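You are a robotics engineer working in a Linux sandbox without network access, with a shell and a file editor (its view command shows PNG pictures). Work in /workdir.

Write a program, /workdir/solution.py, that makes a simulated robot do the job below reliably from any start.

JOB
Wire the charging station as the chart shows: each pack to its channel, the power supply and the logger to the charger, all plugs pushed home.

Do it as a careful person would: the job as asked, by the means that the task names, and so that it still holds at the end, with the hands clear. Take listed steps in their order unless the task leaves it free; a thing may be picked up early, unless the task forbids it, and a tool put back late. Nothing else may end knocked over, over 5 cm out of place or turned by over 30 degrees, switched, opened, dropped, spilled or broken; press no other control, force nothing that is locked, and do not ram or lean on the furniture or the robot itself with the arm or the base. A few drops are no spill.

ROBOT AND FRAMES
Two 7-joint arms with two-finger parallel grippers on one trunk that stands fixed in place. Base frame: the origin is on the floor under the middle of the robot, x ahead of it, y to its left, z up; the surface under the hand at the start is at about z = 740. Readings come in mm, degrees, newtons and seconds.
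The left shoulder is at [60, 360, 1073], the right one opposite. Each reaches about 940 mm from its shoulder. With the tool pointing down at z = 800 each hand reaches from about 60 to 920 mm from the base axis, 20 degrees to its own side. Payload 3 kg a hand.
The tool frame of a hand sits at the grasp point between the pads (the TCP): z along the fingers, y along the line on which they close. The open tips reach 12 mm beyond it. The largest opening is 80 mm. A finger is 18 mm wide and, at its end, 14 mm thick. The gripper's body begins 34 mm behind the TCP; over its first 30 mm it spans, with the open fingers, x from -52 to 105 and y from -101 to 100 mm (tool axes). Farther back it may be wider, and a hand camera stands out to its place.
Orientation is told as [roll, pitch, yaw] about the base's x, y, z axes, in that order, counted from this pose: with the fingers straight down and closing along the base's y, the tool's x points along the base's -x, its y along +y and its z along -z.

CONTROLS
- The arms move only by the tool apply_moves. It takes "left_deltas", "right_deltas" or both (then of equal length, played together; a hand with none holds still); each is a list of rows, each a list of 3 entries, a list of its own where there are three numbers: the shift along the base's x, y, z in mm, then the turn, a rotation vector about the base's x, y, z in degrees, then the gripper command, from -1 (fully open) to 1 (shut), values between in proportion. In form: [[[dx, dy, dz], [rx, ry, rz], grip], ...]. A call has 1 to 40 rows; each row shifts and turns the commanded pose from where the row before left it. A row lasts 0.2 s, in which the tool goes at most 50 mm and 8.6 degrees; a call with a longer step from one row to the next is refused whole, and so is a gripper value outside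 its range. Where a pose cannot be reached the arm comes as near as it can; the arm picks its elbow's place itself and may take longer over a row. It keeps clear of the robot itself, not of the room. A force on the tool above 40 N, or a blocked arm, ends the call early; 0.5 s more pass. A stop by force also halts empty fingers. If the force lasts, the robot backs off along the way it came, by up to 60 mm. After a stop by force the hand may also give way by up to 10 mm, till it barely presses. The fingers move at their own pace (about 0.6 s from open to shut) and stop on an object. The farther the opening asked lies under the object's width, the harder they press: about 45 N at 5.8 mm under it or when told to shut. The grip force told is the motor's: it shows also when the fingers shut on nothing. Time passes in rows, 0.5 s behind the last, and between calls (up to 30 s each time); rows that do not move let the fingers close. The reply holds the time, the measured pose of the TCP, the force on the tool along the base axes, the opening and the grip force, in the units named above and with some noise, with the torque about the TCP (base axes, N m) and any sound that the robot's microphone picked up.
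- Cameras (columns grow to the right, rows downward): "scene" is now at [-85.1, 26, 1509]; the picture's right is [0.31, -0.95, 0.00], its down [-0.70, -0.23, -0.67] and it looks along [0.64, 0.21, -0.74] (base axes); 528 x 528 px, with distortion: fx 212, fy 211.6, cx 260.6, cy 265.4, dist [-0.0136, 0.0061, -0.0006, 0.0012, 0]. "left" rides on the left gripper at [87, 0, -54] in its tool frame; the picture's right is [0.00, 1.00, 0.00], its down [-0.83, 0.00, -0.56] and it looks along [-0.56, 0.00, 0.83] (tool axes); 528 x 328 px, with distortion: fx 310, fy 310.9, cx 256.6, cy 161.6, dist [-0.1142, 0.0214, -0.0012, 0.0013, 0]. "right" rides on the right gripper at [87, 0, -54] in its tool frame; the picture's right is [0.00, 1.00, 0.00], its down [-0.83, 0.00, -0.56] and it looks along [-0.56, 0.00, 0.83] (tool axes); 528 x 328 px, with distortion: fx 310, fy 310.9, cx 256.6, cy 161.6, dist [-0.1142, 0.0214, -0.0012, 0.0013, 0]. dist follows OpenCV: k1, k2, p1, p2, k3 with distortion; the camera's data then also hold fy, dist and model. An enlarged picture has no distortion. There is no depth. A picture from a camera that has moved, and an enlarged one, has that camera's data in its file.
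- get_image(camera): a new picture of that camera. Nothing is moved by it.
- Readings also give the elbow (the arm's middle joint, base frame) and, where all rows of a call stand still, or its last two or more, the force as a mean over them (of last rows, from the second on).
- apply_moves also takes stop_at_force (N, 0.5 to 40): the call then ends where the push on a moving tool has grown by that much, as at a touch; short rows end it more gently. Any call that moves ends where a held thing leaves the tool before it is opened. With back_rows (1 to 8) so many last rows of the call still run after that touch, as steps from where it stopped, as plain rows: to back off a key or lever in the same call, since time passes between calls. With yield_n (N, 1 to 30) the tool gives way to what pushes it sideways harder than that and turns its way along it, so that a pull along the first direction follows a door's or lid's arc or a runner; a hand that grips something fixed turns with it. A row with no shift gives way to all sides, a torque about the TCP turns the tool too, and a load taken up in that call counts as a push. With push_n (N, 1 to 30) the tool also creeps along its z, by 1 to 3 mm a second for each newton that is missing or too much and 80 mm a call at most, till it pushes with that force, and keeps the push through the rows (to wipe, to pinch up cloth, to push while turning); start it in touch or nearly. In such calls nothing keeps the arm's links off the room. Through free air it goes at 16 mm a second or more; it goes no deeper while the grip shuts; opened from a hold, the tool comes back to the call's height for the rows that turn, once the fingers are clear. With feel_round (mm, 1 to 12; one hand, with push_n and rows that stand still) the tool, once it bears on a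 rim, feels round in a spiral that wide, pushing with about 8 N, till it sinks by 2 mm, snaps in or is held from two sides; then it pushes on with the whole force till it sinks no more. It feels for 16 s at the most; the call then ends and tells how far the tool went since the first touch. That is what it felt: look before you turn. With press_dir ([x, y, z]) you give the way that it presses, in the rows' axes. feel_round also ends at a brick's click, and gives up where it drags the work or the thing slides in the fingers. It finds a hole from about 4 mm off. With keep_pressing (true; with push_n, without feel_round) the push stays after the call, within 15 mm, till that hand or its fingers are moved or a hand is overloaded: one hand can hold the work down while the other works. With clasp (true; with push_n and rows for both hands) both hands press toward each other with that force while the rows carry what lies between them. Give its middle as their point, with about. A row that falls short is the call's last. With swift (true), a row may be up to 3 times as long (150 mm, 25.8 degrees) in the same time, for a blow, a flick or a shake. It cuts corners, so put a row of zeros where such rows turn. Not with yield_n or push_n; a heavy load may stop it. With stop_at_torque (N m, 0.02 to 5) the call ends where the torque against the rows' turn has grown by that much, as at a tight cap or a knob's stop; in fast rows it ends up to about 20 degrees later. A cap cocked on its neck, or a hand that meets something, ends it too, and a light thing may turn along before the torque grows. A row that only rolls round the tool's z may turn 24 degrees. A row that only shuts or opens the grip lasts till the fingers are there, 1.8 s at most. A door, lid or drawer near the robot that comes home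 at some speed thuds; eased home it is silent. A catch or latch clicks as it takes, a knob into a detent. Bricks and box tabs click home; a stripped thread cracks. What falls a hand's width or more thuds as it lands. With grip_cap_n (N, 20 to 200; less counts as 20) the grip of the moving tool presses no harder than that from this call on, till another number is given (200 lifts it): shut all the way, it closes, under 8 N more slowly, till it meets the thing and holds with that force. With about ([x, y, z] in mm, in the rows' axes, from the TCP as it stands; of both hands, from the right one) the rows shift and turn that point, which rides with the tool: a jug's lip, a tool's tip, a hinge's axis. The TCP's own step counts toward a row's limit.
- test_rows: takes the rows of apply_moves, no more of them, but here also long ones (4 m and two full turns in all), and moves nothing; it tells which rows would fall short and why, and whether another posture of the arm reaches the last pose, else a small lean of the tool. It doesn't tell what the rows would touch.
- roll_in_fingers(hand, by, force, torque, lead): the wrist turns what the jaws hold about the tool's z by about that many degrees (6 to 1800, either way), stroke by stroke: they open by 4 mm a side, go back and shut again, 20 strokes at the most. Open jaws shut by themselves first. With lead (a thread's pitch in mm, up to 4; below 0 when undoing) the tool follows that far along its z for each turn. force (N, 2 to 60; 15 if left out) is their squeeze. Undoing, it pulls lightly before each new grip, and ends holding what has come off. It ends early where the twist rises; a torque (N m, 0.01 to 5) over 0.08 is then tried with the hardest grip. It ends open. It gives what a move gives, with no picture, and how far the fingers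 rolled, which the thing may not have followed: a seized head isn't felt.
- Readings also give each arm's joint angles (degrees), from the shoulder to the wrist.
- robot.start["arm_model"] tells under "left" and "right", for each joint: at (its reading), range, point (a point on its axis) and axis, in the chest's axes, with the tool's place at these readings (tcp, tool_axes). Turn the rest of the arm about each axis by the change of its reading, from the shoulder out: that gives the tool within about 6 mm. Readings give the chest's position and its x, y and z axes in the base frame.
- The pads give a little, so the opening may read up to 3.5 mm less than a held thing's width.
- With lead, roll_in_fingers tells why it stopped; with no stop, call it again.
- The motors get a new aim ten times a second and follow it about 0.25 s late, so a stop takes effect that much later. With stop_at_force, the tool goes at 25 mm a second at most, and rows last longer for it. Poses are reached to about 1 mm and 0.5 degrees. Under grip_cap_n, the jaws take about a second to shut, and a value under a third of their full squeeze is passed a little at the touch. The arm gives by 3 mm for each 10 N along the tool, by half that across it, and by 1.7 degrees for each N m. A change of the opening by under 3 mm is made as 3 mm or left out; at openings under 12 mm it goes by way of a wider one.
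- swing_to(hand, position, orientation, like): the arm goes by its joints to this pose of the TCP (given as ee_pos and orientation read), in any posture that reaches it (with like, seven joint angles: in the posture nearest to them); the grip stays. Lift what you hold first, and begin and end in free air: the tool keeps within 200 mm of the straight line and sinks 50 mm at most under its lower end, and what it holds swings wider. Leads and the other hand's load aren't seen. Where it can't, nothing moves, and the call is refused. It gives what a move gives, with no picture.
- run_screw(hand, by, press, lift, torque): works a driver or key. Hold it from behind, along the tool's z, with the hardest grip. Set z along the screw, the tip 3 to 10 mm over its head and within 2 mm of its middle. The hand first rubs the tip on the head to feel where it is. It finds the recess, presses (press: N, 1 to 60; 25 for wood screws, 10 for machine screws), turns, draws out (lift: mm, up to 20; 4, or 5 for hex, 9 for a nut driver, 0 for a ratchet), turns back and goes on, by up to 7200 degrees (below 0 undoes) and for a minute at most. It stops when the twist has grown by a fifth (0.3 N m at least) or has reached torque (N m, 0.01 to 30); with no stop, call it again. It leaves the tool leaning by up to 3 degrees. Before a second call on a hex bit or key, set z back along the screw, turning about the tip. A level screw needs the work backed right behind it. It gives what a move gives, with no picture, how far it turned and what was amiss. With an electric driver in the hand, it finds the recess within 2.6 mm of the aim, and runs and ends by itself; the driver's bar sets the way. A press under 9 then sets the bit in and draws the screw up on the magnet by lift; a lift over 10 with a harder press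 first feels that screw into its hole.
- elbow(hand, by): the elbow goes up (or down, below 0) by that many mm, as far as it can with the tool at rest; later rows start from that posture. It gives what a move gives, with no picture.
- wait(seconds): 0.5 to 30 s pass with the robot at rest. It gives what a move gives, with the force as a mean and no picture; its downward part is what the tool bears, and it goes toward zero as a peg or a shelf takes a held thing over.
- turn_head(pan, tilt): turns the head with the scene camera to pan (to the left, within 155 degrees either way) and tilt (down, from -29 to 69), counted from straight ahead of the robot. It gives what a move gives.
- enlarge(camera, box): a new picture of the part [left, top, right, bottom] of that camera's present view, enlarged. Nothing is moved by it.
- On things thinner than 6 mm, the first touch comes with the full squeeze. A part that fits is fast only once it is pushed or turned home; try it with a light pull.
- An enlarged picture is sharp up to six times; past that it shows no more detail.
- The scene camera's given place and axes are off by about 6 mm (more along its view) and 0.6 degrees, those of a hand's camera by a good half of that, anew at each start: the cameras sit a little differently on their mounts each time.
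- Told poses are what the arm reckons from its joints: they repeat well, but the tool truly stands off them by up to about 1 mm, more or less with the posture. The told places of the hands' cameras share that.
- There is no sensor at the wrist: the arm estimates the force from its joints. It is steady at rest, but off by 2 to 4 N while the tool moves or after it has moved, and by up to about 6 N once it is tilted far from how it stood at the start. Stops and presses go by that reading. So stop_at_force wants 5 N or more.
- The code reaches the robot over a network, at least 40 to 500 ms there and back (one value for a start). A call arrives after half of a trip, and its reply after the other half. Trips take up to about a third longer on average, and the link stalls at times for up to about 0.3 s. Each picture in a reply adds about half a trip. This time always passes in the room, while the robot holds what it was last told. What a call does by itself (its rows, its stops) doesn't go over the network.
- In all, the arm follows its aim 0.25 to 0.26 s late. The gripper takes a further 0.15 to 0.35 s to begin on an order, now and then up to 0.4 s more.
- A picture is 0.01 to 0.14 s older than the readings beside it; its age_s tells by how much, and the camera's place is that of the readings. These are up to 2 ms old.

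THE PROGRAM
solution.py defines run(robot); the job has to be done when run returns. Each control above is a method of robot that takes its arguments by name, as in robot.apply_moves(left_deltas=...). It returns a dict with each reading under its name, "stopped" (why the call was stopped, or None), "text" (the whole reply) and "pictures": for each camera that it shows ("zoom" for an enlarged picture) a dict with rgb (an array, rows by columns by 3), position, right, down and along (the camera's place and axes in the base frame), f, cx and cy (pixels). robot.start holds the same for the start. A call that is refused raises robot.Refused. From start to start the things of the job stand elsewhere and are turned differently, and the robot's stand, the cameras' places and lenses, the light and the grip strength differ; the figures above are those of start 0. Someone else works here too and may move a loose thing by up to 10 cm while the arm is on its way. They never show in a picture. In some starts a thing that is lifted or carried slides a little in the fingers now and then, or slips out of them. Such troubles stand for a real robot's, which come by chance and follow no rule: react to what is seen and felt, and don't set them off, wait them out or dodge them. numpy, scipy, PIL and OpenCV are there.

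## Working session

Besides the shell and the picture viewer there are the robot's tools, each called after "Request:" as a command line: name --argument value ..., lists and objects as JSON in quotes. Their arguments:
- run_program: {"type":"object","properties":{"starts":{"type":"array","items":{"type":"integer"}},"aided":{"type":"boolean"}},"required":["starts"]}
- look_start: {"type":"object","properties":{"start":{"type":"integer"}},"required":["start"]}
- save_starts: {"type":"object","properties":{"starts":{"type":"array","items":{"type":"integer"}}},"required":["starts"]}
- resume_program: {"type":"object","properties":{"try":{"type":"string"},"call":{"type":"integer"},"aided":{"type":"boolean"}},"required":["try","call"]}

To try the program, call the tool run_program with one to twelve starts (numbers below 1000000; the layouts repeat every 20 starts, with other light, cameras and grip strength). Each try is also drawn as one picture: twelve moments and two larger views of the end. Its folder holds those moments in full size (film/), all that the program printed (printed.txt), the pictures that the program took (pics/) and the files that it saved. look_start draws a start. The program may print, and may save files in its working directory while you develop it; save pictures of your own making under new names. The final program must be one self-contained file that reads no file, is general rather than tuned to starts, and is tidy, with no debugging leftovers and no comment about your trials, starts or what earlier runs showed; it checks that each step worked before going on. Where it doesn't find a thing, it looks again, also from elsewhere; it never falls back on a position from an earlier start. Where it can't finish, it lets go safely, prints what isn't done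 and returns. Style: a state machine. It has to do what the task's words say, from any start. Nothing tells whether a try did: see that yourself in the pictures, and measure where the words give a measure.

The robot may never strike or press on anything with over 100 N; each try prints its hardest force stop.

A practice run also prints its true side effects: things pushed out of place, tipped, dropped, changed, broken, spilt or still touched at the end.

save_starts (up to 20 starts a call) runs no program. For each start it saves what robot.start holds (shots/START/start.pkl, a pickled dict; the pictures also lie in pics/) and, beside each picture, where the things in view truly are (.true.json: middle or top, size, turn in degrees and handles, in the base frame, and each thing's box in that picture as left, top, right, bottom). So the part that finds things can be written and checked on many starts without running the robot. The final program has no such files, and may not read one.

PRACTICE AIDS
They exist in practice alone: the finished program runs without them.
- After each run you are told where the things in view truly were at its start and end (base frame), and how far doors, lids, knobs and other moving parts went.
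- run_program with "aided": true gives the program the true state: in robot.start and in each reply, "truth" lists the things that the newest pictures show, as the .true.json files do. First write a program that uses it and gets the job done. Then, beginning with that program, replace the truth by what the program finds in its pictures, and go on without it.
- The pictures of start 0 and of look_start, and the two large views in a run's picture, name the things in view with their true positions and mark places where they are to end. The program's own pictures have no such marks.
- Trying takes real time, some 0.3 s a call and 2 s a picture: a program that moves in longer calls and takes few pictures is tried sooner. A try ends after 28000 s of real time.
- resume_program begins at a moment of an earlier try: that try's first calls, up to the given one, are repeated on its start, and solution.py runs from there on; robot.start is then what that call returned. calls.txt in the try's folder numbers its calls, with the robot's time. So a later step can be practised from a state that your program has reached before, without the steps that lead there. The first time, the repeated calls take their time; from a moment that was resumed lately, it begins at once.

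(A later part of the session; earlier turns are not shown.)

View /workdir/tmp/m1.png

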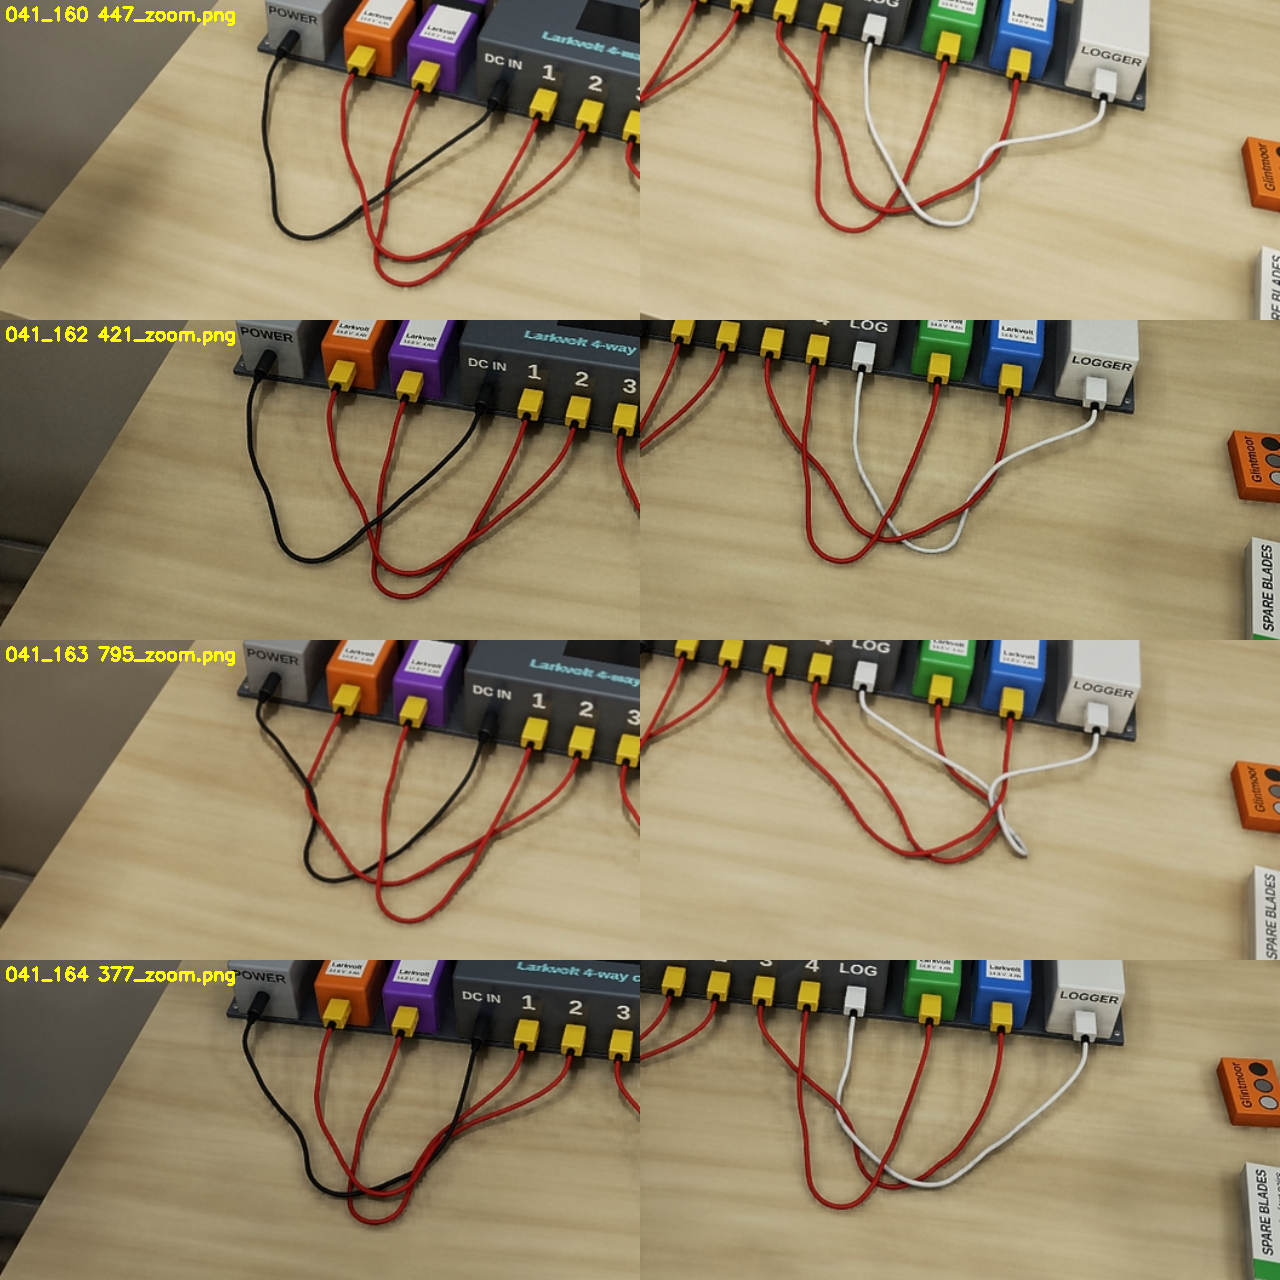

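View /workdir/tmp/m2.png

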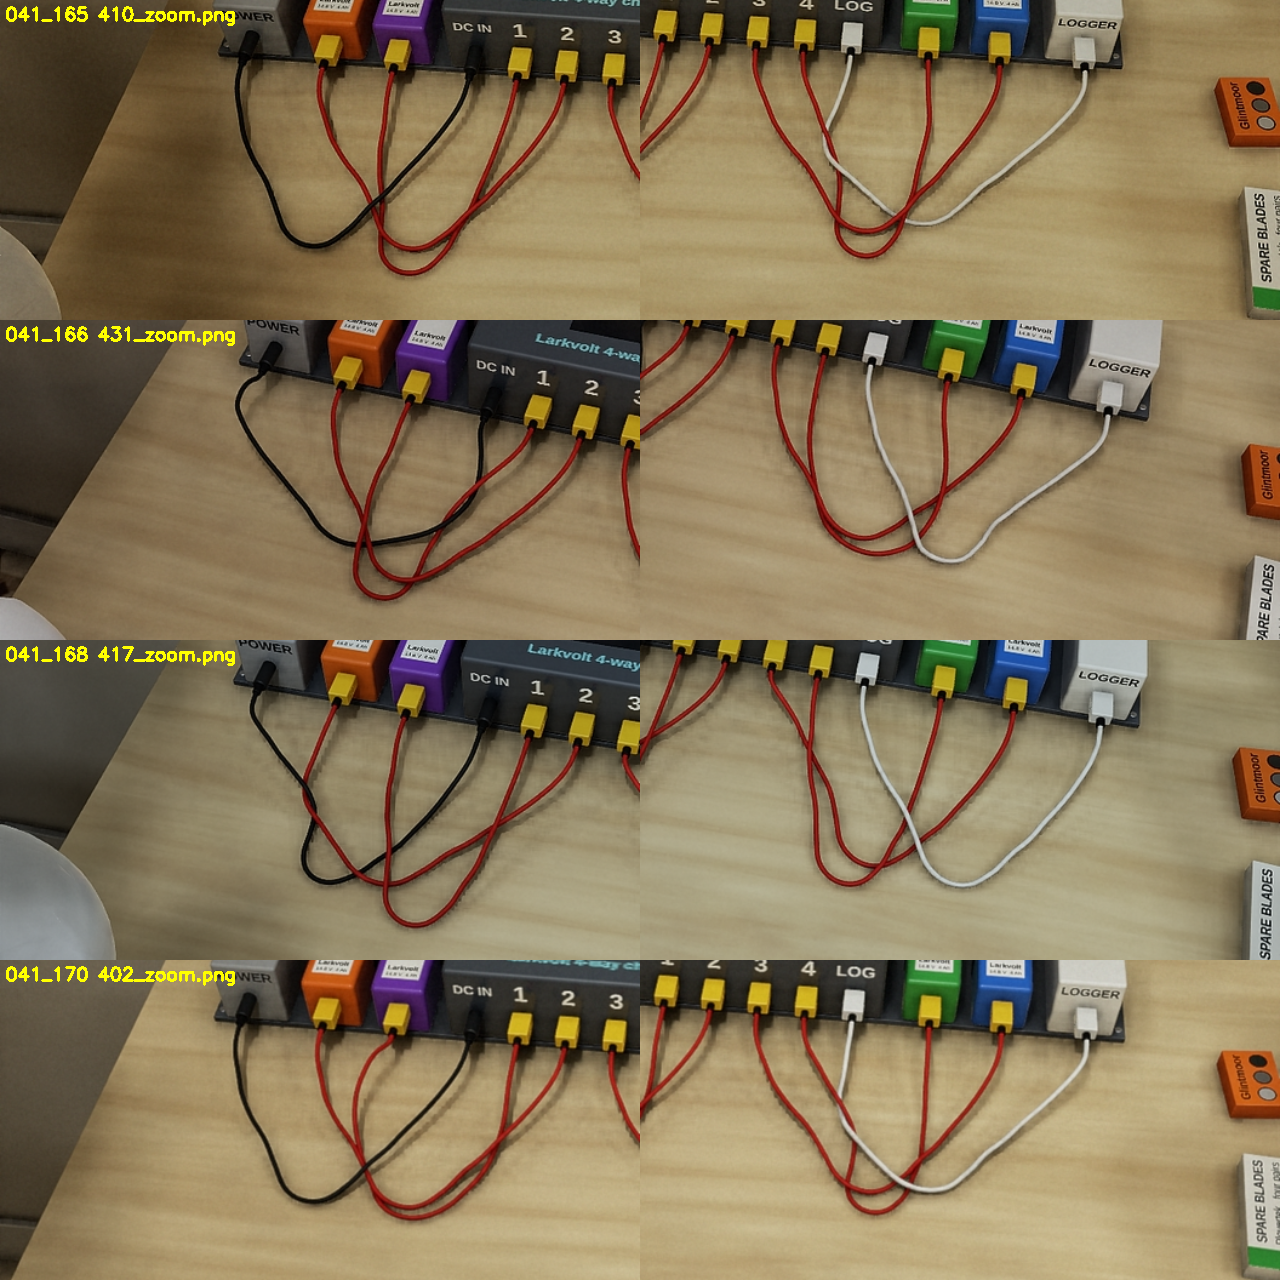

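View /workdir/tmp/m3.png

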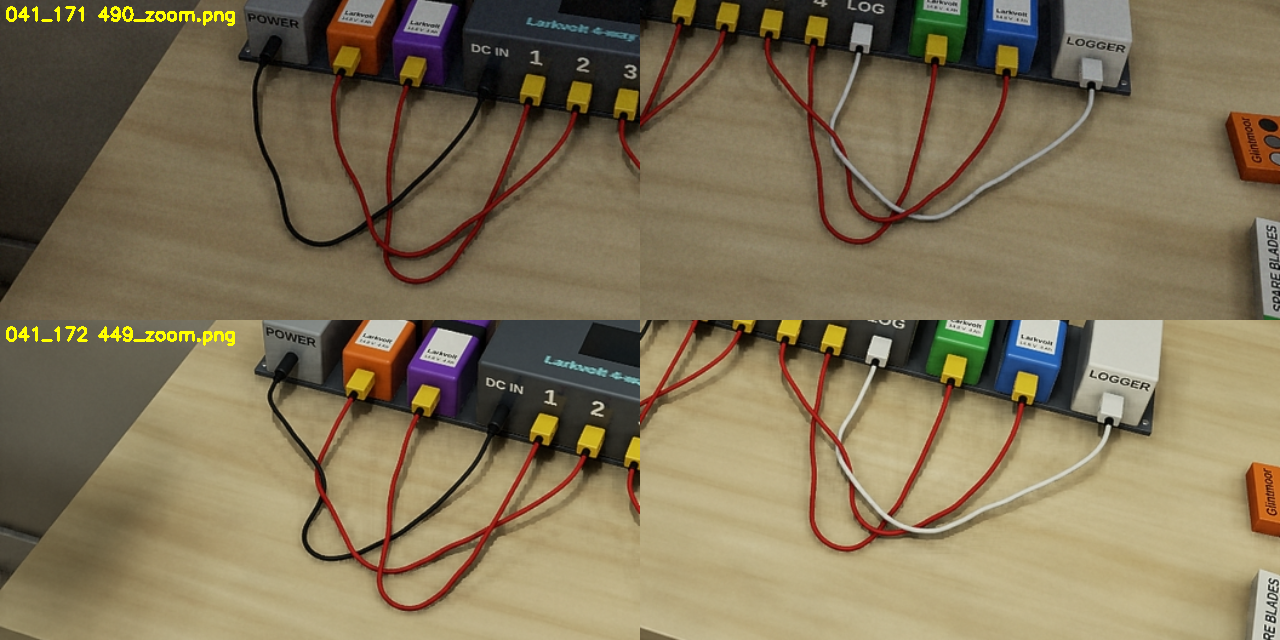

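Request:
run_program --starts '[173,174,175,176,177,198,179,201,229,247]'

```text
start 173: the program ran to its end; ended at 1075 s after 480 calls; force stops 0; side effects: none; picture: runs/042_start173/film.png
truly, at the start (base frame, mm): black power lead middle [458.0, 194.0, 743.0]; black power plug middle [578.0, 226.0, 746.0], turned -86.0 degrees; black power plug middle [581.0, 178.0, 746.0], turned -86.0 degrees; red charging lead middle [405.0, 368.0, 743.0]; yellow charging plug middle [526.0, 394.0, 746.0], turned -89.0 degrees; yellow charging plug middle [526.0, 346.0, 746.0], turned -89.0 degrees; red charging lead middle [468.0, 310.0, 743.0]; yellow charging plug middle [587.0, 337.0, 746.0], turned -89.0 degrees; yellow charging plug middle [589.0, 289.0, 746.0], turned -89.0 degrees; red charging lead middle [413.0, -12.0, 743.0]; yellow charging plug middle [536.0, -24.0, 746.0], turned -107.0 degrees; yellow charging plug middle [522.0, -70.0, 746.0], turned -107.0 degrees; red charging lead middle [471.0, -135.0, 743.0]; yellow charging plug middle [588.0, -98.0, 746.0], turned -84.0 degrees; yellow charging plug middle [593.0, -146.0, 746.0], turned -84.0 degrees; white data lead middle [494.0, 14.0, 743.0]
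truly, at the end (base frame, mm): black power lead middle [538.0, 315.0, 759.0]; black power plug middle [642.0, 225.0, 772.0], turned -90.0 degrees; red charging lead middle [534.0, 260.0, 759.0]; yellow charging plug middle [641.0, 350.0, 772.0], turned -90.0 degrees; yellow charging plug middle [641.0, 145.0, 772.0], turned -90.0 degrees; red charging lead middle [524.0, 237.0, 754.0]; yellow charging plug middle [641.0, 290.0, 772.0], turned -90.0 degrees; yellow charging plug middle [641.0, 185.0, 772.0], turned -90.0 degrees; red charging lead middle [524.0, 17.0, 754.0]; yellow charging plug middle [641.0, 65.0, 772.0], turned -90.0 degrees; yellow charging plug middle [641.0, -40.0, 772.0], turned -90.0 degrees; red charging lead middle [545.0, -26.0, 761.0]; yellow charging plug middle [641.0, 105.0, 772.0], turned -90.0 degrees; yellow charging plug middle [641.0, -100.0, 772.0], turned -90.0 degrees; white data lead middle [563.0, -50.0, 759.0]; white data plug middle [641.0, -170.0, 772.0], turned -90.0 degrees
The chart gives channels 1 to 4 to: purple, orange, blue, green
All twelve plugs are home.

start 174: the program ran to its end; ended at 926 s after 502 calls; force stops 0; side effects: none; picture: runs/042_start174/film.png
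truly, at the start (base frame, mm): black power lead middle [477.0, 322.0, 743.0]; black power plug middle [600.0, 319.0, 746.0], turned -103.0 degrees; black power plug middle [590.0, 272.0, 746.0], turned -103.0 degrees; red charging lead middle [493.0, 601.0, 743.0]; yellow charging plug middle [612.0, 570.0, 746.0], turned -116.0 degrees; yellow charging plug middle [591.0, 526.0, 746.0], turned -116.0 degrees; red charging lead middle [491.0, 440.0, 743.0]; yellow charging plug middle [613.0, 455.0, 746.0], turned -94.0 degrees; yellow charging plug middle [609.0, 408.0, 746.0], turned -94.0 degrees; red charging lead middle [476.0, 75.0, 744.0]; yellow charging plug middle [597.0, 76.0, 746.0], turned -103.0 degrees; yellow charging plug middle [591.0, 28.0, 746.0], turned -103.0 degrees; red charging lead middle [382.0, -72.0, 743.0]; yellow charging plug middle [497.0, -30.0, 746.0], turned -81.0 degrees; yellow charging plug middle [505.0, -77.0, 746.0], turned -81.0 degrees; white data lead middle [442.0, 100.0, 743.0]
truly, at the end (base frame, mm): black power lead middle [532.0, 421.0, 755.0]; black power plug middle [642.0, 520.0, 772.0], turned -90.0 degrees; black power plug middle [642.0, 325.0, 772.0], turned -90.0 degrees; red charging lead middle [523.0, 337.0, 756.0]; yellow charging plug middle [641.0, 390.0, 772.0], turned -90.0 degrees; yellow charging plug middle [641.0, 285.0, 772.0], turned -90.0 degrees; red charging lead middle [532.0, 349.0, 756.0]; yellow charging plug middle [641.0, 450.0, 772.0], turned -90.0 degrees; yellow charging plug middle [641.0, 245.0, 772.0], turned -90.0 degrees; red charging lead middle [543.0, 86.0, 756.0]; yellow charging plug middle [641.0, 205.0, 772.0], turned -90.0 degrees; yellow charging plug middle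 [641.0, 0.0, 772.0], turned -90.0 degrees; red charging lead middle [523.0, 114.0, 756.0]; yellow charging plug middle [641.0, 165.0, 772.0], turned -90.0 degrees; yellow charging plug middle [641.0, 60.0, 772.0], turned -90.0 degrees; white data lead middle [532.0, 34.0, 755.0]
The chart gives channels 1 to 4 to: purple, orange, blue, green
All twelve plugs are home.

start 175: the program ran to its end; ended at 1061 s after 539 calls; force stops 0; side effects: none; picture: runs/042_start175/film.png
truly, at the start (base frame, mm): black power lead middle [420.0, 333.0, 743.0]; black power plug middle [541.0, 307.0, 746.0], turned -113.0 degrees; black power plug middle [521.0, 262.0, 746.0], turned -111.0 degrees; red charging lead middle [398.0, 471.0, 743.0]; yellow charging plug middle [505.0, 532.0, 746.0], turned -71.0 degrees; yellow charging plug middle [520.0, 487.0, 746.0], turned -71.0 degrees; red charging lead middle [376.0, 314.0, 745.0]; yellow charging plug middle [474.0, 392.0, 746.0], turned -58.0 degrees; yellow charging plug middle [490.0, 352.0, 746.0], turned -58.0 degrees; red charging lead middle [368.0, 99.0, 743.0]; yellow charging plug middle [490.0, 84.0, 746.0], turned -109.0 degrees; yellow charging plug middle [475.0, 38.0, 746.0], turned -109.0 degrees; red charging lead middle [434.0, -111.0, 743.0]; yellow charging plug middle [535.0, -41.0, 746.0], turned -66.0 degrees; yellow charging plug middle [554.0, -85.0, 746.0], turned -66.0 degrees; white data lead middle [378.0, 173.0, 743.0]
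truly, at the end (base frame, mm): black power lead middle [494.0, 400.0, 756.0]; black power plug middle [592.0, 520.0, 772.0], turned -90.0 degrees; black power plug middle [592.0, 325.0, 772.0], turned -90.0 degrees; red charging lead middle [473.0, 337.0, 757.0]; yellow charging plug middle [591.0, 390.0, 772.0], turned -90.0 degrees; yellow charging plug middle [591.0, 285.0, 772.0], turned -90.0 degrees; red charging lead middle [485.0, 352.0, 755.0]; yellow charging plug middle [591.0, 450.0, 772.0], turned -90.0 degrees; yellow charging plug middle [591.0, 245.0, 772.0], turned -90.0 degrees; red charging lead middle [482.0, 102.0, 754.0]; yellow charging plug middle [591.0, 205.0, 772.0], turned -90.0 degrees; yellow charging plug middle [591.0, 0.0, 772.0], turned -90.0 degrees; red charging lead middle [473.0, 111.0, 756.0]; yellow charging plug middle [591.0, 165.0, 772.0], turned -90.0 degrees; yellow charging plug middle [591.0, 60.0, 772.0], turned -90.0 degrees; white data lead middle [483.0, 31.0, 755.0]
The chart gives channels 1 to 4 to: purple, orange, blue, green
TAKE: the fingers did not get a clean hold of the black lead
All twelve plugs are home.

start 176: the program ran to its end; ended at 969 s after 462 calls; force stops 0; side effects: none; picture: runs/042_start176/film.png
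truly, at the start (base frame, mm): black power lead middle [519.0, 167.0, 743.0]; black power plug middle [643.0, 170.0, 746.0], turned -100.0 degrees; black power plug middle [635.0, 122.0, 746.0], turned -100.0 degrees; red charging lead middle [575.0, 482.0, 743.0]; yellow charging plug middle [698.0, 480.0, 746.0], turned -102.0 degrees; yellow charging plug middle [688.0, 433.0, 746.0], turned -102.0 degrees; red charging lead middle [610.0, 262.0, 743.0]; yellow charging plug middle [728.0, 298.0, 746.0], turned -84.0 degrees; yellow charging plug middle [733.0, 250.0, 746.0], turned -84.0 degrees; red charging lead middle [614.0, -109.0, 746.0]; yellow charging plug middle [706.0, -29.0, 746.0], turned -63.0 degrees; yellow charging plug middle [728.0, -72.0, 746.0], turned -63.0 degrees; red charging lead middle [512.0, -86.0, 743.0]; yellow charging plug middle [635.0, -83.0, 746.0], turned -100.0 degrees; yellow charging plug middle [627.0, -130.0, 746.0], turned -100.0 degrees; white data lead middle [611.0, 84.0, 743.0]
truly, at the end (base frame, mm): black power lead middle [631.0, 317.0, 756.0]; black power plug middle [742.0, 225.0, 772.0], turned -90.0 degrees; red charging lead middle [632.0, 248.0, 758.0]; yellow charging plug middle [741.0, 350.0, 772.0], turned -90.0 degrees; yellow charging plug middle [741.0, 145.0, 772.0], turned -90.0 degrees; red charging lead middle [624.0, 236.0, 754.0]; yellow charging plug middle [741.0, 290.0, 772.0], turned -90.0 degrees; yellow charging plug middle [741.0, 185.0, 772.0], turned -90.0 degrees; red charging lead middle [624.0, 11.0, 756.0]; yellow charging plug middle [741.0, 65.0, 772.0], turned -90.0 degrees; yellow charging plug middle [741.0, -40.0, 772.0], turned -90.0 degrees; red charging lead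 middle [631.0, 2.0, 760.0]; yellow charging plug middle [741.0, 105.0, 772.0], turned -90.0 degrees; yellow charging plug middle [741.0, -100.0, 772.0], turned -90.0 degrees; white data lead middle [631.0, -77.0, 756.0]; white data plug middle [741.0, 25.0, 772.0], turned -90.0 degrees
The chart gives channels 1 to 4 to: purple, orange, blue, green
All twelve plugs are home.

start 177: the program ran to its end; ended at 809 s after 424 calls; force stops 0; side effects: none; picture: runs/042_start177/film.png
truly, at the start (base frame, mm): black power lead middle [530.0, 179.0, 743.0]; black power plug middle [653.0, 169.0, 746.0], turned -105.0 degrees; black power plug middle [640.0, 123.0, 746.0], turned -105.0 degrees; red charging lead middle [498.0, 494.0, 743.0]; yellow charging plug middle [616.0, 459.0, 746.0], turned -118.0 degrees; yellow charging plug middle [593.0, 417.0, 746.0], turned -118.0 degrees; red charging lead middle [553.0, 305.0, 743.0]; yellow charging plug middle [670.0, 343.0, 746.0], turned -83.0 degrees; yellow charging plug middle [676.0, 295.0, 746.0], turned -83.0 degrees; red charging lead middle [595.0, 26.0, 743.0]; yellow charging plug middle [718.0, 31.0, 746.0], turned -99.0 degrees; yellow charging plug middle [711.0, -17.0, 746.0], turned -99.0 degrees; red charging lead middle [493.0, -26.0, 743.0]; yellow charging plug middle [615.0, -43.0, 746.0], turned -109.0 degrees; yellow charging plug middle [599.0, -88.0, 746.0], turned -109.0 degrees; white data lead middle [581.0, 104.0, 744.0]
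truly, at the end (base frame, mm): black power lead middle [630.0, 372.0, 758.0]; black power plug middle [742.0, 275.0, 772.0], turned -90.0 degrees; red charging lead middle [623.0, 286.0, 756.0]; yellow charging plug middle [741.0, 340.0, 772.0], turned -90.0 degrees; yellow charging plug middle [741.0, 235.0, 772.0], turned -90.0 degrees; red charging lead middle [632.0, 298.0, 756.0]; yellow charging plug middle [741.0, 400.0, 772.0], turned -90.0 degrees; yellow charging plug middle [741.0, 195.0, 772.0], turned -90.0 degrees; red charging lead middle [624.0, 55.0, 754.0]; yellow charging plug middle [741.0, 115.0, 772.0], turned -90.0 degrees; yellow charging plug middle [741.0, 10.0, 772.0], turned -90.0 degrees; red charging lead middle [632.0, 52.0, 758.0]; yellow charging plug middle [741.0, 155.0, 772.0], turned -90.0 degrees; yellow charging plug middle [741.0, -50.0, 772.0], turned -90.0 degrees; white data lead middle [640.0, 3.0, 758.0]; white data plug middle [742.0, 75.0, 772.0], turned -90.0 degrees
The chart gives channels 1 to 4 to: purple, orange, blue, green
All twelve plugs are home.

start 198: the program ran to its end; ended at 898 s after 414 calls; force stops 1, the hardest at 52 N; side effects: none; picture: runs/042_start198/film.png
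truly, at the start (base frame, mm): black power lead middle [513.0, 169.0, 744.0]; black power plug middle [627.0, 202.0, 747.0], turned 108.0 degrees; black power plug middle [633.0, 168.0, 746.0], turned 85.0 degrees; red charging lead middle [398.0, 379.0, 742.0]; yellow charging plug middle [521.0, 383.0, 746.0], turned -99.0 degrees; yellow charging plug middle [513.0, 336.0, 746.0], turned -99.0 degrees; red charging lead middle [524.0, 274.0, 743.0]; yellow charging plug middle [628.0, 339.0, 746.0], turned -69.0 degrees; yellow charging plug middle [645.0, 294.0, 746.0], turned -69.0 degrees; red charging lead middle [483.0, -94.0, 745.0]; yellow charging plug middle [566.0, -5.0, 746.0], turned -56.0 degrees; yellow charging plug middle [598.0, -45.0, 746.0], turned -59.0 degrees; red charging lead middle [511.0, -139.0, 744.0]; yellow charging plug middle [630.0, -170.0, 746.0], turned -117.0 degrees; yellow charging plug middle [609.0, -213.0, 746.0], turned -117.0 degrees; white data lead middle [540.0, 107.0, 744.0]
truly, at the end (base frame, mm): black power lead middle [593.0, 513.0, 688.0]; black power plug middle [690.0, 421.0, 772.0], turned 87.0 degrees; red charging lead middle [574.0, 245.0, 756.0]; yellow charging plug middle [691.0, 290.0, 772.0], turned -90.0 degrees; yellow charging plug middle [691.0, 185.0, 772.0], turned -90.0 degrees; red charging lead middle [582.0, 247.0, 753.0]; yellow charging plug middle [691.0, 350.0, 772.0], turned -90.0 degrees; yellow charging plug middle [691.0, 145.0, 771.0], turned -90.0 degrees; red charging lead middle [574.0, 11.0, 753.0]; yellow charging plug middle [691.0, 65.0, 772.0], turned -90.0 degrees; yellow charging plug middle [691.0, -40.0, 772.0], turned -90.0 degrees; red charging lead middle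 [582.0, 3.0, 758.0]; yellow charging plug middle [691.0, 105.0, 772.0], turned -90.0 degrees; yellow charging plug middle [691.0, -100.0, 772.0], turned -90.0 degrees; white data lead middle [582.0, -64.0, 755.0]; white data plug middle [691.0, 25.0, 772.0], turned -90.0 degrees
The chart gives channels 1 to 4 to: purple, orange, blue, green
APPROACH: the cord of the black plug is not where it was
APPROACH: the black plug is not where it was
APPROACH: the black plug is not where it was
APPROACH: the cord of the black plug is not where it was
APPROACH: stopped in row 8 (left hand): the force on the tool passed its limit at 52 N (the readings are from after the stop); the commanded pose is now the measured one
Not done: the right plug is not home in DC IN

start 179: the program ran to its end; ended at 831 s after 418 calls; force stops 0; side effects: none; picture: runs/042_start179/film.png
truly, at the start (base frame, mm): black power lead middle [559.0, 89.0, 743.0]; black power plug middle [656.0, 116.0, 746.0], turned -55.0 degrees; black power plug middle [684.0, 77.0, 746.0], turned -55.0 degrees; red charging lead middle [471.0, 431.0, 743.0]; yellow charging plug middle [593.0, 421.0, 746.0], turned -106.0 degrees; yellow charging plug middle [580.0, 375.0, 746.0], turned -106.0 degrees; red charging lead middle [442.0, 277.0, 743.0]; yellow charging plug middle [560.0, 312.0, 746.0], turned -85.0 degrees; yellow charging plug middle [565.0, 264.0, 746.0], turned -85.0 degrees; red charging lead middle [461.0, -34.0, 744.0]; yellow charging plug middle [584.0, -38.0, 746.0], turned -103.0 degrees; yellow charging plug middle [572.0, -86.0, 746.0], turned -102.0 degrees; red charging lead middle [535.0, -95.0, 743.0]; yellow charging plug middle [655.0, -68.0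, 746.0], turned -89.0 degrees; yellow charging plug middle [656.0, -116.0, 746.0], turned -89.0 degrees; white data lead middle [466.0, 51.0, 743.0]
truly, at the end (base frame, mm): black power lead middle [587.0, 341.0, 757.0]; black power plug middle [691.0, 225.0, 771.0], turned -89.0 degrees; red charging lead middle [573.0, 239.0, 756.0]; yellow charging plug middle [691.0, 185.0, 772.0], turned -90.0 degrees; red charging lead middle [583.0, 250.0, 755.0]; yellow charging plug middle [691.0, 145.0, 772.0], turned -90.0 degrees; red charging lead middle [584.0, -2.0, 756.0]; yellow charging plug middle [691.0, 105.0, 772.0], turned -90.0 degrees; yellow charging plug middle [691.0, -100.0, 772.0], turned -90.0 degrees; red charging lead middle [574.0, 4.0, 755.0]; yellow charging plug middle [691.0, 65.0, 772.0], turned -90.0 degrees; yellow charging plug middle [691.0, -40.0, 772.0], turned -90.0 degrees; white data lead middle [590.0, -44.0, 759.0]; white data plug middle [691.0, 25.0, 772.0], turned -90.0 degrees; white data plug middle [692.0, -170.0, 772.0], turned -90.0 degrees; teal mailer left front ear middle [437.0, -481.0, 741.0], turned to -0.0 degrees (shut 90.0, open 0.0)
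truly, parts that move: teal mailer left front ear turns from 90 (shut) to 0 (open) degrees: -0 at the start, -0 to -0 on the way, -0 at the end
The chart gives channels 1 to 4 to: purple, orange, blue, green
All twelve plugs are home.

start 201: the program ran to its end; ended at 737 s after 345 calls; force stops 0; side effects: none; picture: runs/042_start201/film.png
truly, at the start (base frame, mm): black power lead middle [603.0, 318.0, 745.0]; black power plug middle [722.0, 286.0, 746.0], turned -116.0 degrees; black power plug middle [699.0, 241.0, 746.0], turned -118.0 degrees; red charging lead middle [543.0, 492.0, 743.0]; yellow charging plug middle [666.0, 485.0, 746.0], turned -104.0 degrees; yellow charging plug middle [654.0, 438.0, 746.0], turned -104.0 degrees; red charging lead middle [643.0, 313.0, 743.0]; yellow charging plug middle [749.0, 375.0, 746.0], turned -71.0 degrees; yellow charging plug middle [764.0, 330.0, 746.0], turned -70.0 degrees; red charging lead middle [584.0, 32.0, 743.0]; yellow charging plug middle [706.0, 28.0, 746.0], turned -103.0 degrees; yellow charging plug middle [696.0, -19.0, 746.0], turned -103.0 degrees; red charging lead middle [615.0, -128.0, 743.0]; yellow charging plug middle [731.0, -90.0, 746.0], turned -83.0 degrees; yellow charging plug middle [737.0, -137.0, 746.0], turned -83.0 degrees; white data lead middle [657.0, 144.0, 743.0]
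truly, at the end (base frame, mm): black power lead middle [685.0, 353.0, 755.0]; black power plug middle [792.0, 275.0, 772.0], turned -90.0 degrees; red charging lead middle [673.0, 286.0, 757.0]; yellow charging plug middle [791.0, 340.0, 772.0], turned -90.0 degrees; yellow charging plug middle [791.0, 235.0, 772.0], turned -90.0 degrees; red charging lead middle [685.0, 310.0, 757.0]; yellow charging plug middle [791.0, 400.0, 772.0], turned -90.0 degrees; yellow charging plug middle [791.0, 195.0, 772.0], turned -90.0 degrees; red charging lead middle [686.0, 40.0, 757.0]; yellow charging plug middle [791.0, 155.0, 772.0], turned -90.0 degrees; yellow charging plug middle [791.0, -50.0, 772.0], turned -90.0 degrees; red charging lead middle [676.0, 44.0, 757.0]; yellow charging plug middle [791.0, 115.0, 772.0], turned -90.0 degrees; yellow charging plug middle [791.0, 11.0, 772.0], turned -90.0 degrees; white data lead middle [685.0, -1.0, 755.0]; white data plug middle [791.0, 75.0, 772.0], turned -90.0 degrees
The chart gives channels 1 to 4 to: purple, orange, blue, green
All twelve plugs are home.

start 229: the program ran to its end; ended at 963 s after 411 calls; force stops 0; side effects: none; picture: runs/042_start229/film.png
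truly, at the start (base frame, mm): black power lead middle [569.0, 155.0, 744.0]; black power plug middle [651.0, 133.0, 746.0], turned -69.0 degrees; black power plug middle [668.0, 88.0, 746.0], turned -70.0 degrees; red charging lead middle [528.0, 427.0, 743.0]; yellow charging plug middle [650.0, 409.0, 746.0], turned -110.0 degrees; yellow charging plug middle [633.0, 364.0, 746.0], turned -110.0 degrees; red charging lead middle [443.0, 211.0, 743.0]; yellow charging plug middle [564.0, 228.0, 746.0], turned -89.0 degrees; yellow charging plug middle [561.0, 179.0, 746.0], turned -93.0 degrees; red charging lead middle [534.0, 10.0, 743.0]; yellow charging plug middle [656.0, -5.0, 746.0], turned -108.0 degrees; yellow charging plug middle [641.0, -50.0, 746.0], turned -108.0 degrees; red charging lead middle [538.0, -144.0, 743.0]; yellow charging plug middle [652.0, -97.0, 746.0], turned -79.0 degrees; yellow charging plug middle [661.0, -144.0, 746.0], turned -79.0 degrees; white data lead middle [460.0, 111.0, 743.0]
truly, at the end (base frame, mm): black power lead middle [594.0, 352.0, 756.0]; black power plug middle [692.0, 420.0, 772.0], turned -90.0 degrees; black power plug middle [692.0, 225.0, 772.0], turned -90.0 degrees; red charging lead middle [573.0, 238.0, 753.0]; yellow charging plug middle [691.0, 290.0, 772.0], turned -90.0 degrees; yellow charging plug middle [691.0, 185.0, 771.0], turned -90.0 degrees; red charging lead middle [582.0, 254.0, 758.0]; yellow charging plug middle [691.0, 350.0, 772.0], turned -90.0 degrees; yellow charging plug middle [691.0, 145.0, 772.0], turned -90.0 degrees; red charging lead middle [574.0, 12.0, 754.0]; yellow charging plug middle [691.0, 65.0, 772.0], turned -90.0 degrees; yellow charging plug middle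 [691.0, -40.0, 772.0], turned -90.0 degrees; red charging lead middle [582.0, 1.0, 758.0]; yellow charging plug middle [691.0, 105.0, 772.0], turned -90.0 degrees; yellow charging plug middle [691.0, -100.0, 772.0], turned -90.0 degrees; white data lead middle [582.0, -80.0, 756.0]
The chart gives channels 1 to 4 to: purple, orange, blue, green
GAUGE: the yellow plug slipped out
All twelve plugs are home.

start 247: the program ran to its end; ended at 1634 s after 792 calls; force stops 0; side effects: none; picture: runs/042_start247/film.png
truly, at the start (base frame, mm): black power lead middle [503.0, 149.0, 743.0]; black power plug middle [624.0, 175.0, 746.0], turned -89.0 degrees; black power plug middle [625.0, 127.0, 746.0], turned -89.0 degrees; red charging lead middle [498.0, 364.0, 743.0]; yellow charging plug middle [615.0, 404.0, 746.0], turned -85.0 degrees; yellow charging plug middle [620.0, 355.0, 746.0], turned -84.0 degrees; red charging lead middle [561.0, 325.0, 744.0]; yellow charging plug middle [677.0, 285.0, 746.0], turned -121.0 degrees; yellow charging plug middle [652.0, 243.0, 746.0], turned -121.0 degrees; red charging lead middle [452.0, -19.0, 743.0]; yellow charging plug middle [575.0, -15.0, 746.0], turned -100.0 degrees; yellow charging plug middle [567.0, -63.0, 746.0], turned -100.0 degrees; red charging lead middle [516.0, -147.0, 743.0]; yellow charging plug middle [631.0, -102.0, 746.0], turned -80.0 degrees; yellow charging plug middle [639.0, -149.0, 746.0], turned -80.0 degrees; white data lead middle [567.0, 9.0, 743.0]
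truly, at the end (base frame, mm): black power lead middle [586.0, 302.0, 755.0]; black power plug middle [692.0, 420.0, 772.0], turned -90.0 degrees; black power plug middle [692.0, 225.0, 772.0], turned -90.0 degrees; red charging lead middle [621.0, 230.0, 763.0]; yellow charging plug middle [691.0, 350.0, 772.0], turned -90.0 degrees; yellow charging plug middle [691.0, 145.0, 772.0], turned -90.0 degrees; red charging lead middle [587.0, 214.0, 757.0]; yellow charging plug middle [691.0, 290.0, 772.0], turned -90.0 degrees; yellow charging plug middle [691.0, 185.0, 772.0], turned -90.0 degrees; red charging lead middle [578.0, 25.0, 756.0]; yellow charging plug middle [691.0, 65.0, 772.0], turned -90.0 degrees; yellow charging plug middle [691.0, -40.0, 772.0], turned -90.0 degrees; red charging lead middle [587.0, -4.0, 758.0]; yellow charging plug middle [691.0, 105.0, 772.0], turned -90.0 degrees; yellow charging plug middle [691.0, -100.0, 772.0], turned -90.0 degrees; white data lead middle [596.0, -38.0, 759.0]
The chart gives channels 1 to 4 to: purple, orange, blue, green
TAKE: something is in the way of the yellow plug
TAKE: something is in the way of the yellow plug
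PINCH: the fingers did not get a clean hold of the yellow lead
PINCH: the fingers did not get a clean hold of the yellow lead
UNPLUG: the fingers did not get a clean hold of the yellow lead
PRESS: a yellow plug has come out
PINCH: the fingers did not get a clean hold of the yellow lead
PINCH: the fingers did not get a clean hold of the yellow lead
PRESS: a yellow plug has come out
APPROACH: the yellow plug is not where it was
All twelve plugs are home.
```

View /workdir/runs/042_start198/film.png

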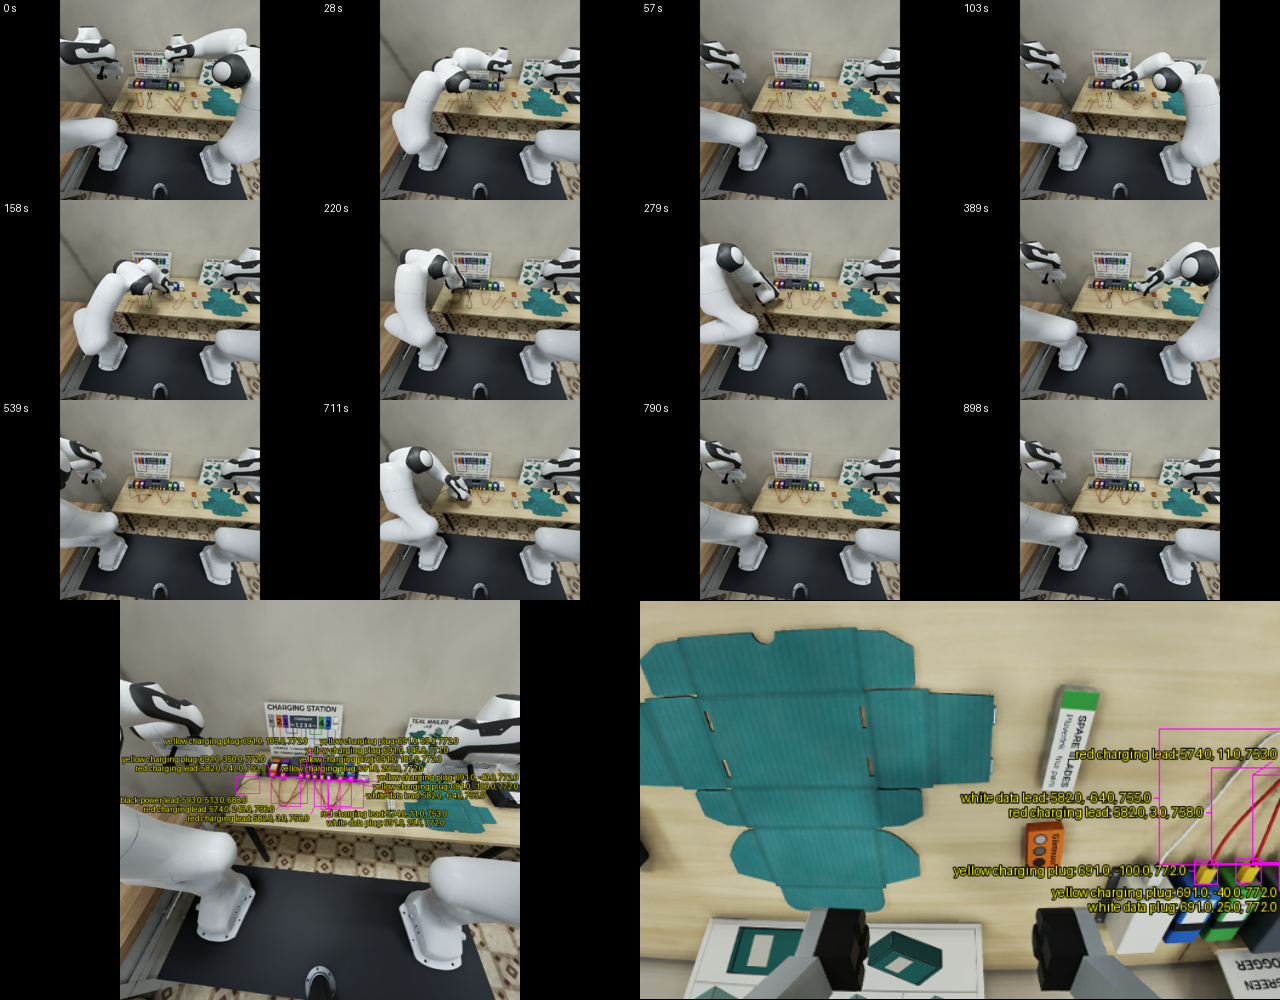

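```bash
cd /workdir && cat runs/042_start198/printed.txt && ls runs/042_start198/pics | head -150 | tr '\n' ' ' && wc -l src/* && cat build.sh
```

```text
The chart gives channels 1 to 4 to: purple, orange, blue, green
APPROACH: the cord of the black plug is not where it was
APPROACH: the black plug is not where it was
APPROACH: the black plug is not where it was
APPROACH: the cord of the black plug is not where it was
APPROACH: stopped in row 8 (left hand): the force on the tool passed its limit at 52 N (the readings are from after the stop); the commanded pose is now the measured one
Not done: the right plug is not home in DC IN
000_left.json 000_left.png 000_right.json 000_right.png 000_scene.json 000_scene.png 004_scene.json 004_scene.png 005_zoom.json 005_zoom.png 006_zoom.json 006_zoom.png 007_zoom.json 007_zoom.png 008_zoom.json 008_zoom.png 011_zoom.json 011_zoom.png 015_zoom.json 015_zoom.png 018_zoom.json 018_zoom.png 021_left.json 021_left.png 023_left.json 023_left.png 025_left.json 025_left.png 028_left.json 028_left.png 030_left.json 030_left.png 037_zoom.json 037_zoom.png 040_zoom.json 040_zoom.png 044_zoom.json 044_zoom.png 046_right.json 046_right.png 048_right.json 048_right.png 051_right.json 051_right.png 053_right.json 053_right.png 057_zoom.json 057_zoom.png 058_zoom.json 058_zoom.png 061_right.json 061_right.png 063_right.json 063_right.png 068_zoom.json 068_zoom.png 078_zoom.json 078_zoom.png 079_zoom.json 079_zoom.png 082_right.json 082_right.png 084_right.json 084_right.png 089_zoom.json 089_zoom.png 098_zoom.json 098_zoom.png 099_zoom.json 099_zoom.png 102_left.json 102_left.png 104_left.json 104_left.png 109_zoom.json 109_zoom.png 118_zoom.json 118_zoom.png 119_zoom.json 119_zoom.png 121_left.json 121_left.png 124_left.json 124_left.png 129_zoom.json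 129_zoom.png 137_zoom.json 137_zoom.png 138_zoom.json 138_zoom.png 140_left.json 140_left.png 143_left.json 143_left.png 147_zoom.json 147_zoom.png 156_zoom.json 156_zoom.png 157_zoom.json 157_zoom.png 159_left.json 159_left.png 161_left.json 161_left.png 166_zoom.json 166_zoom.png 174_zoom.json 174_zoom.png 175_zoom.json 175_zoom.png 177_left.json 177_left.png 179_left.json 179_left.png 184_zoom.json 184_zoom.png 192_zoom.json 192_zoom.png 193_zoom.json 193_zoom.png 195_left.json 195_left.png 197_left.json 197_left.png 202_zoom.json 202_zoom.png 210_zoom.json 210_zoom.png 211_zoom.json 211_zoom.png 213_left.json 213_left.png 215_left.json 215_left.png 226_zoom.json 226_zoom.png 233_zoom.json 233_zoom.png 234_zoom.json 234_zoom.png 237_right.json 237_right.png 239_right.json 239_right.png 243_zoom.json 243_zoom.png 251_zoom.json 251_zoom.png 252_zoom.json 252_zoom.png    212 src/a_geometry.py
   148 src/b_station.py
   304 src/c_leads.py
   309 src/d_model.py
   475 src/e_plan.py
   136 src/f_robot.py
   534 src/g_job.py
  2118 total
#!/bin/bash
# build.sh dev|final [extra]
cd /workdir
if [ "$1" = final ]; then cat src/*.py > solution.py; else cat src/*.py footer.py $2 > solution.py; fi
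python3 -c "import ast;ast.parse(open('solution.py').read())" && wc -l solution.py
```

```bash
cd /workdir && ls runs/042_start198/pics | grep png | tail -75 | tr '\n' ' '; echo; sed -n 1,420p runs/042_start198/calls.txt | cut -c1-150 | sed -n 265,420p; ls *.py *.sh
```

```text
226_zoom.png 233_zoom.png 234_zoom.png 237_right.png 239_right.png 243_zoom.png 251_zoom.png 252_zoom.png 254_left.png 256_left.png 264_zoom.png 271_zoom.png 272_zoom.png 275_left.png 277_left.png 281_zoom.png 289_zoom.png 290_zoom.png 292_left.png 304_zoom.png 305_zoom.png 307_left.png 311_zoom.png 312_zoom.png 314_left.png 326_zoom.png 327_zoom.png 329_left.png 341_zoom.png 342_zoom.png 355_zoom.png 356_zoom.png 358_left.png 370_zoom.png 371_zoom.png 373_left.png 375_left.png 385_zoom.png 392_zoom.png 393_zoom.png 394_zoom.png 395_zoom.png 397_left.png 401_right.png 404_right.png 406_right.png 409_zoom.png 410_zoom.png 411_zoom.png 412_zoom.png 414_left.png 417_right.png 421_right.png 423_right.png 426_zoom.png 427_zoom.png 428_zoom.png 429_zoom.png 431_left.png 434_right.png 438_left.png 441_zoom.png 442_zoom.png 443_zoom.png 444_zoom.png 446_left.png 449_right.png 454_zoom.png 455_zoom.png 456_zoom.png 458_zoom.png 460_left.png 463_right.png 465_zoom.png 466_zoom.png 
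265 533.4 s get_image
266 536.3 s apply_moves
267 538.9 s apply_moves
268 539.0 s enlarge
269 539.2 s enlarge
270 545.0 s apply_moves
271 545.1 s get_image
272 548.6 s apply_moves
273 550.1 s apply_moves
274 551.5 s apply_moves
275 552.8 s apply_moves
276 561.4 s apply_moves
277 564.4 s apply_moves
278 565.9 s apply_moves
279 567.1 s apply_moves
280 570.9 s apply_moves
281 573.3 s apply_moves
282 573.4 s enlarge
283 573.6 s enlarge
284 580.4 s apply_moves
285 580.5 s get_image
286 584.0 s apply_moves
287 586.0 s apply_moves
288 587.2 s apply_moves
289 588.4 s apply_moves
290 597.0 s apply_moves
291 603.0 s apply_moves
292 604.5 s apply_moves
293 605.7 s apply_moves
294 609.7 s apply_moves
295 612.5 s apply_moves
296 612.6 s enlarge
297 612.7 s enlarge
298 619.9 s apply_moves
299 621.9 s apply_moves
300 624.2 s apply_moves
301 625.7 s apply_moves
302 628.7 s apply_moves
303 631.2 s apply_moves
304 634.0 s apply_moves
305 635.4 s apply_moves
306 636.8 s apply_moves
307 639.8 s apply_moves
308 643.0 s apply_moves
309 643.1 s enlarge
310 643.3 s enlarge
311 650.6 s apply_moves
312 650.7 s get_image
313 654.2 s apply_moves
314 656.5 s apply_moves
315 657.7 s apply_moves
316 658.9 s apply_moves
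317 667.5 s apply_moves
318 674.2 s apply_moves
319 675.6 s apply_moves
320 676.8 s apply_moves
321 679.8 s apply_moves
322 682.6 s apply_moves
323 682.7 s enlarge
324 682.9 s enlarge
325 689.6 s apply_moves
326 689.7 s get_image
327 692.0 s apply_moves
328 692.1 s get_image
329 695.1 s apply_moves
330 699.7 s apply_moves
331 701.1 s apply_moves
332 703.3 s apply_moves
333 704.9 s apply_moves
334 706.1 s apply_moves
335 711.4 s apply_moves
336 715.0 s apply_moves
337 715.0 s enlarge
338 717.2 s apply_moves
339 721.9 s apply_moves
340 723.8 s apply_moves
341 725.0 s apply_moves
342 727.6 s apply_moves
343 730.8 s apply_moves
344 730.9 s enlarge
345 731.0 s enlarge
346 734.5 s enlarge
347 734.6 s enlarge
348 740.6 s apply_moves
349 740.6 s get_image
350 743.6 s apply_moves
351 749.5 s apply_moves
352 749.6 s get_image
353 752.9 s apply_moves
354 758.2 s apply_moves
355 758.3 s get_image
356 760.7 s apply_moves
357 760.8 s get_image
358 765.0 s apply_moves
359 768.4 s apply_moves
360 768.5 s enlarge
361 768.7 s enlarge
362 772.1 s enlarge
363 772.2 s enlarge
364 778.0 s apply_moves
365 778.0 s get_image
366 780.9 s apply_moves
367 786.5 s apply_moves
368 786.6 s get_image
369 789.9 s apply_moves
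370 795.3 s apply_moves
371 795.4 s get_image
372 797.7 s apply_moves
373 797.8 s get_image
374 802.1 s apply_moves
375 804.9 s apply_moves
376 805.0 s enlarge
377 805.1 s enlarge
378 808.6 s enlarge
379 808.7 s enlarge
380 814.7 s apply_moves
381 814.9 s get_image
382 817.8 s apply_moves
383 823.6 s apply_moves
384 823.7 s get_image
385 827.1 s apply_moves
386 832.4 s apply_moves
387 832.5 s get_image
388 837.4 s apply_moves
389 839.6 s apply_moves
390 839.7 s enlarge
391 839.9 s enlarge
392 843.4 s enlarge
393 843.6 s enlarge
394 849.2 s apply_moves
395 849.3 s get_image
396 852.1 s apply_moves
397 857.9 s apply_moves
398 858.0 s get_image
399 861.2 s apply_moves
400 866.4 s apply_moves
401 871.4 s apply_moves
402 873.6 s apply_moves
403 873.7 s enlarge
404 873.9 s enlarge
405 877.1 s enlarge
406 877.3 s enlarge
407 883.0 s apply_moves
408 883.1 s get_image
409 886.0 s apply_moves
410 891.5 s apply_moves
411 891.6 s get_image
412 894.8 s apply_moves
413 897.8 s enlarge
414 897.9 s enlarge
ba0.py
ba1.py
build.sh
dev.py
dump.py
ends.py
endview.py
exp_head.py
footer.py
geo.py
lg.py
m1.py
m2.py
mkres.py
replay.py
show.py
solution.py
stats.py
t1.py
t10.py
t11.py
t12.py
t13.py
t13b.py
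t14.py
t15.py
t16.py
t17.py
t18.py
t19.py
t2.py
t20.py
t21.py
t22.py
t23.py
t24.py
t25.py
t26.py
t27.py
t28.py
t29.py
t3.py
t30.py
t31.py
t32.py
t33.py
t34.py
t35.py
t36.py
t37.py
t38.py
t4.py
t40.py
t5.py
t6.py
t7.py
t8.py
t9.py
tools_m.py
x_c.py
x_drag.py
x_drop.py
x_park.py
x_pat.py
x_relay.py
x_res.py
x_seat.py
x_sweep.py
```

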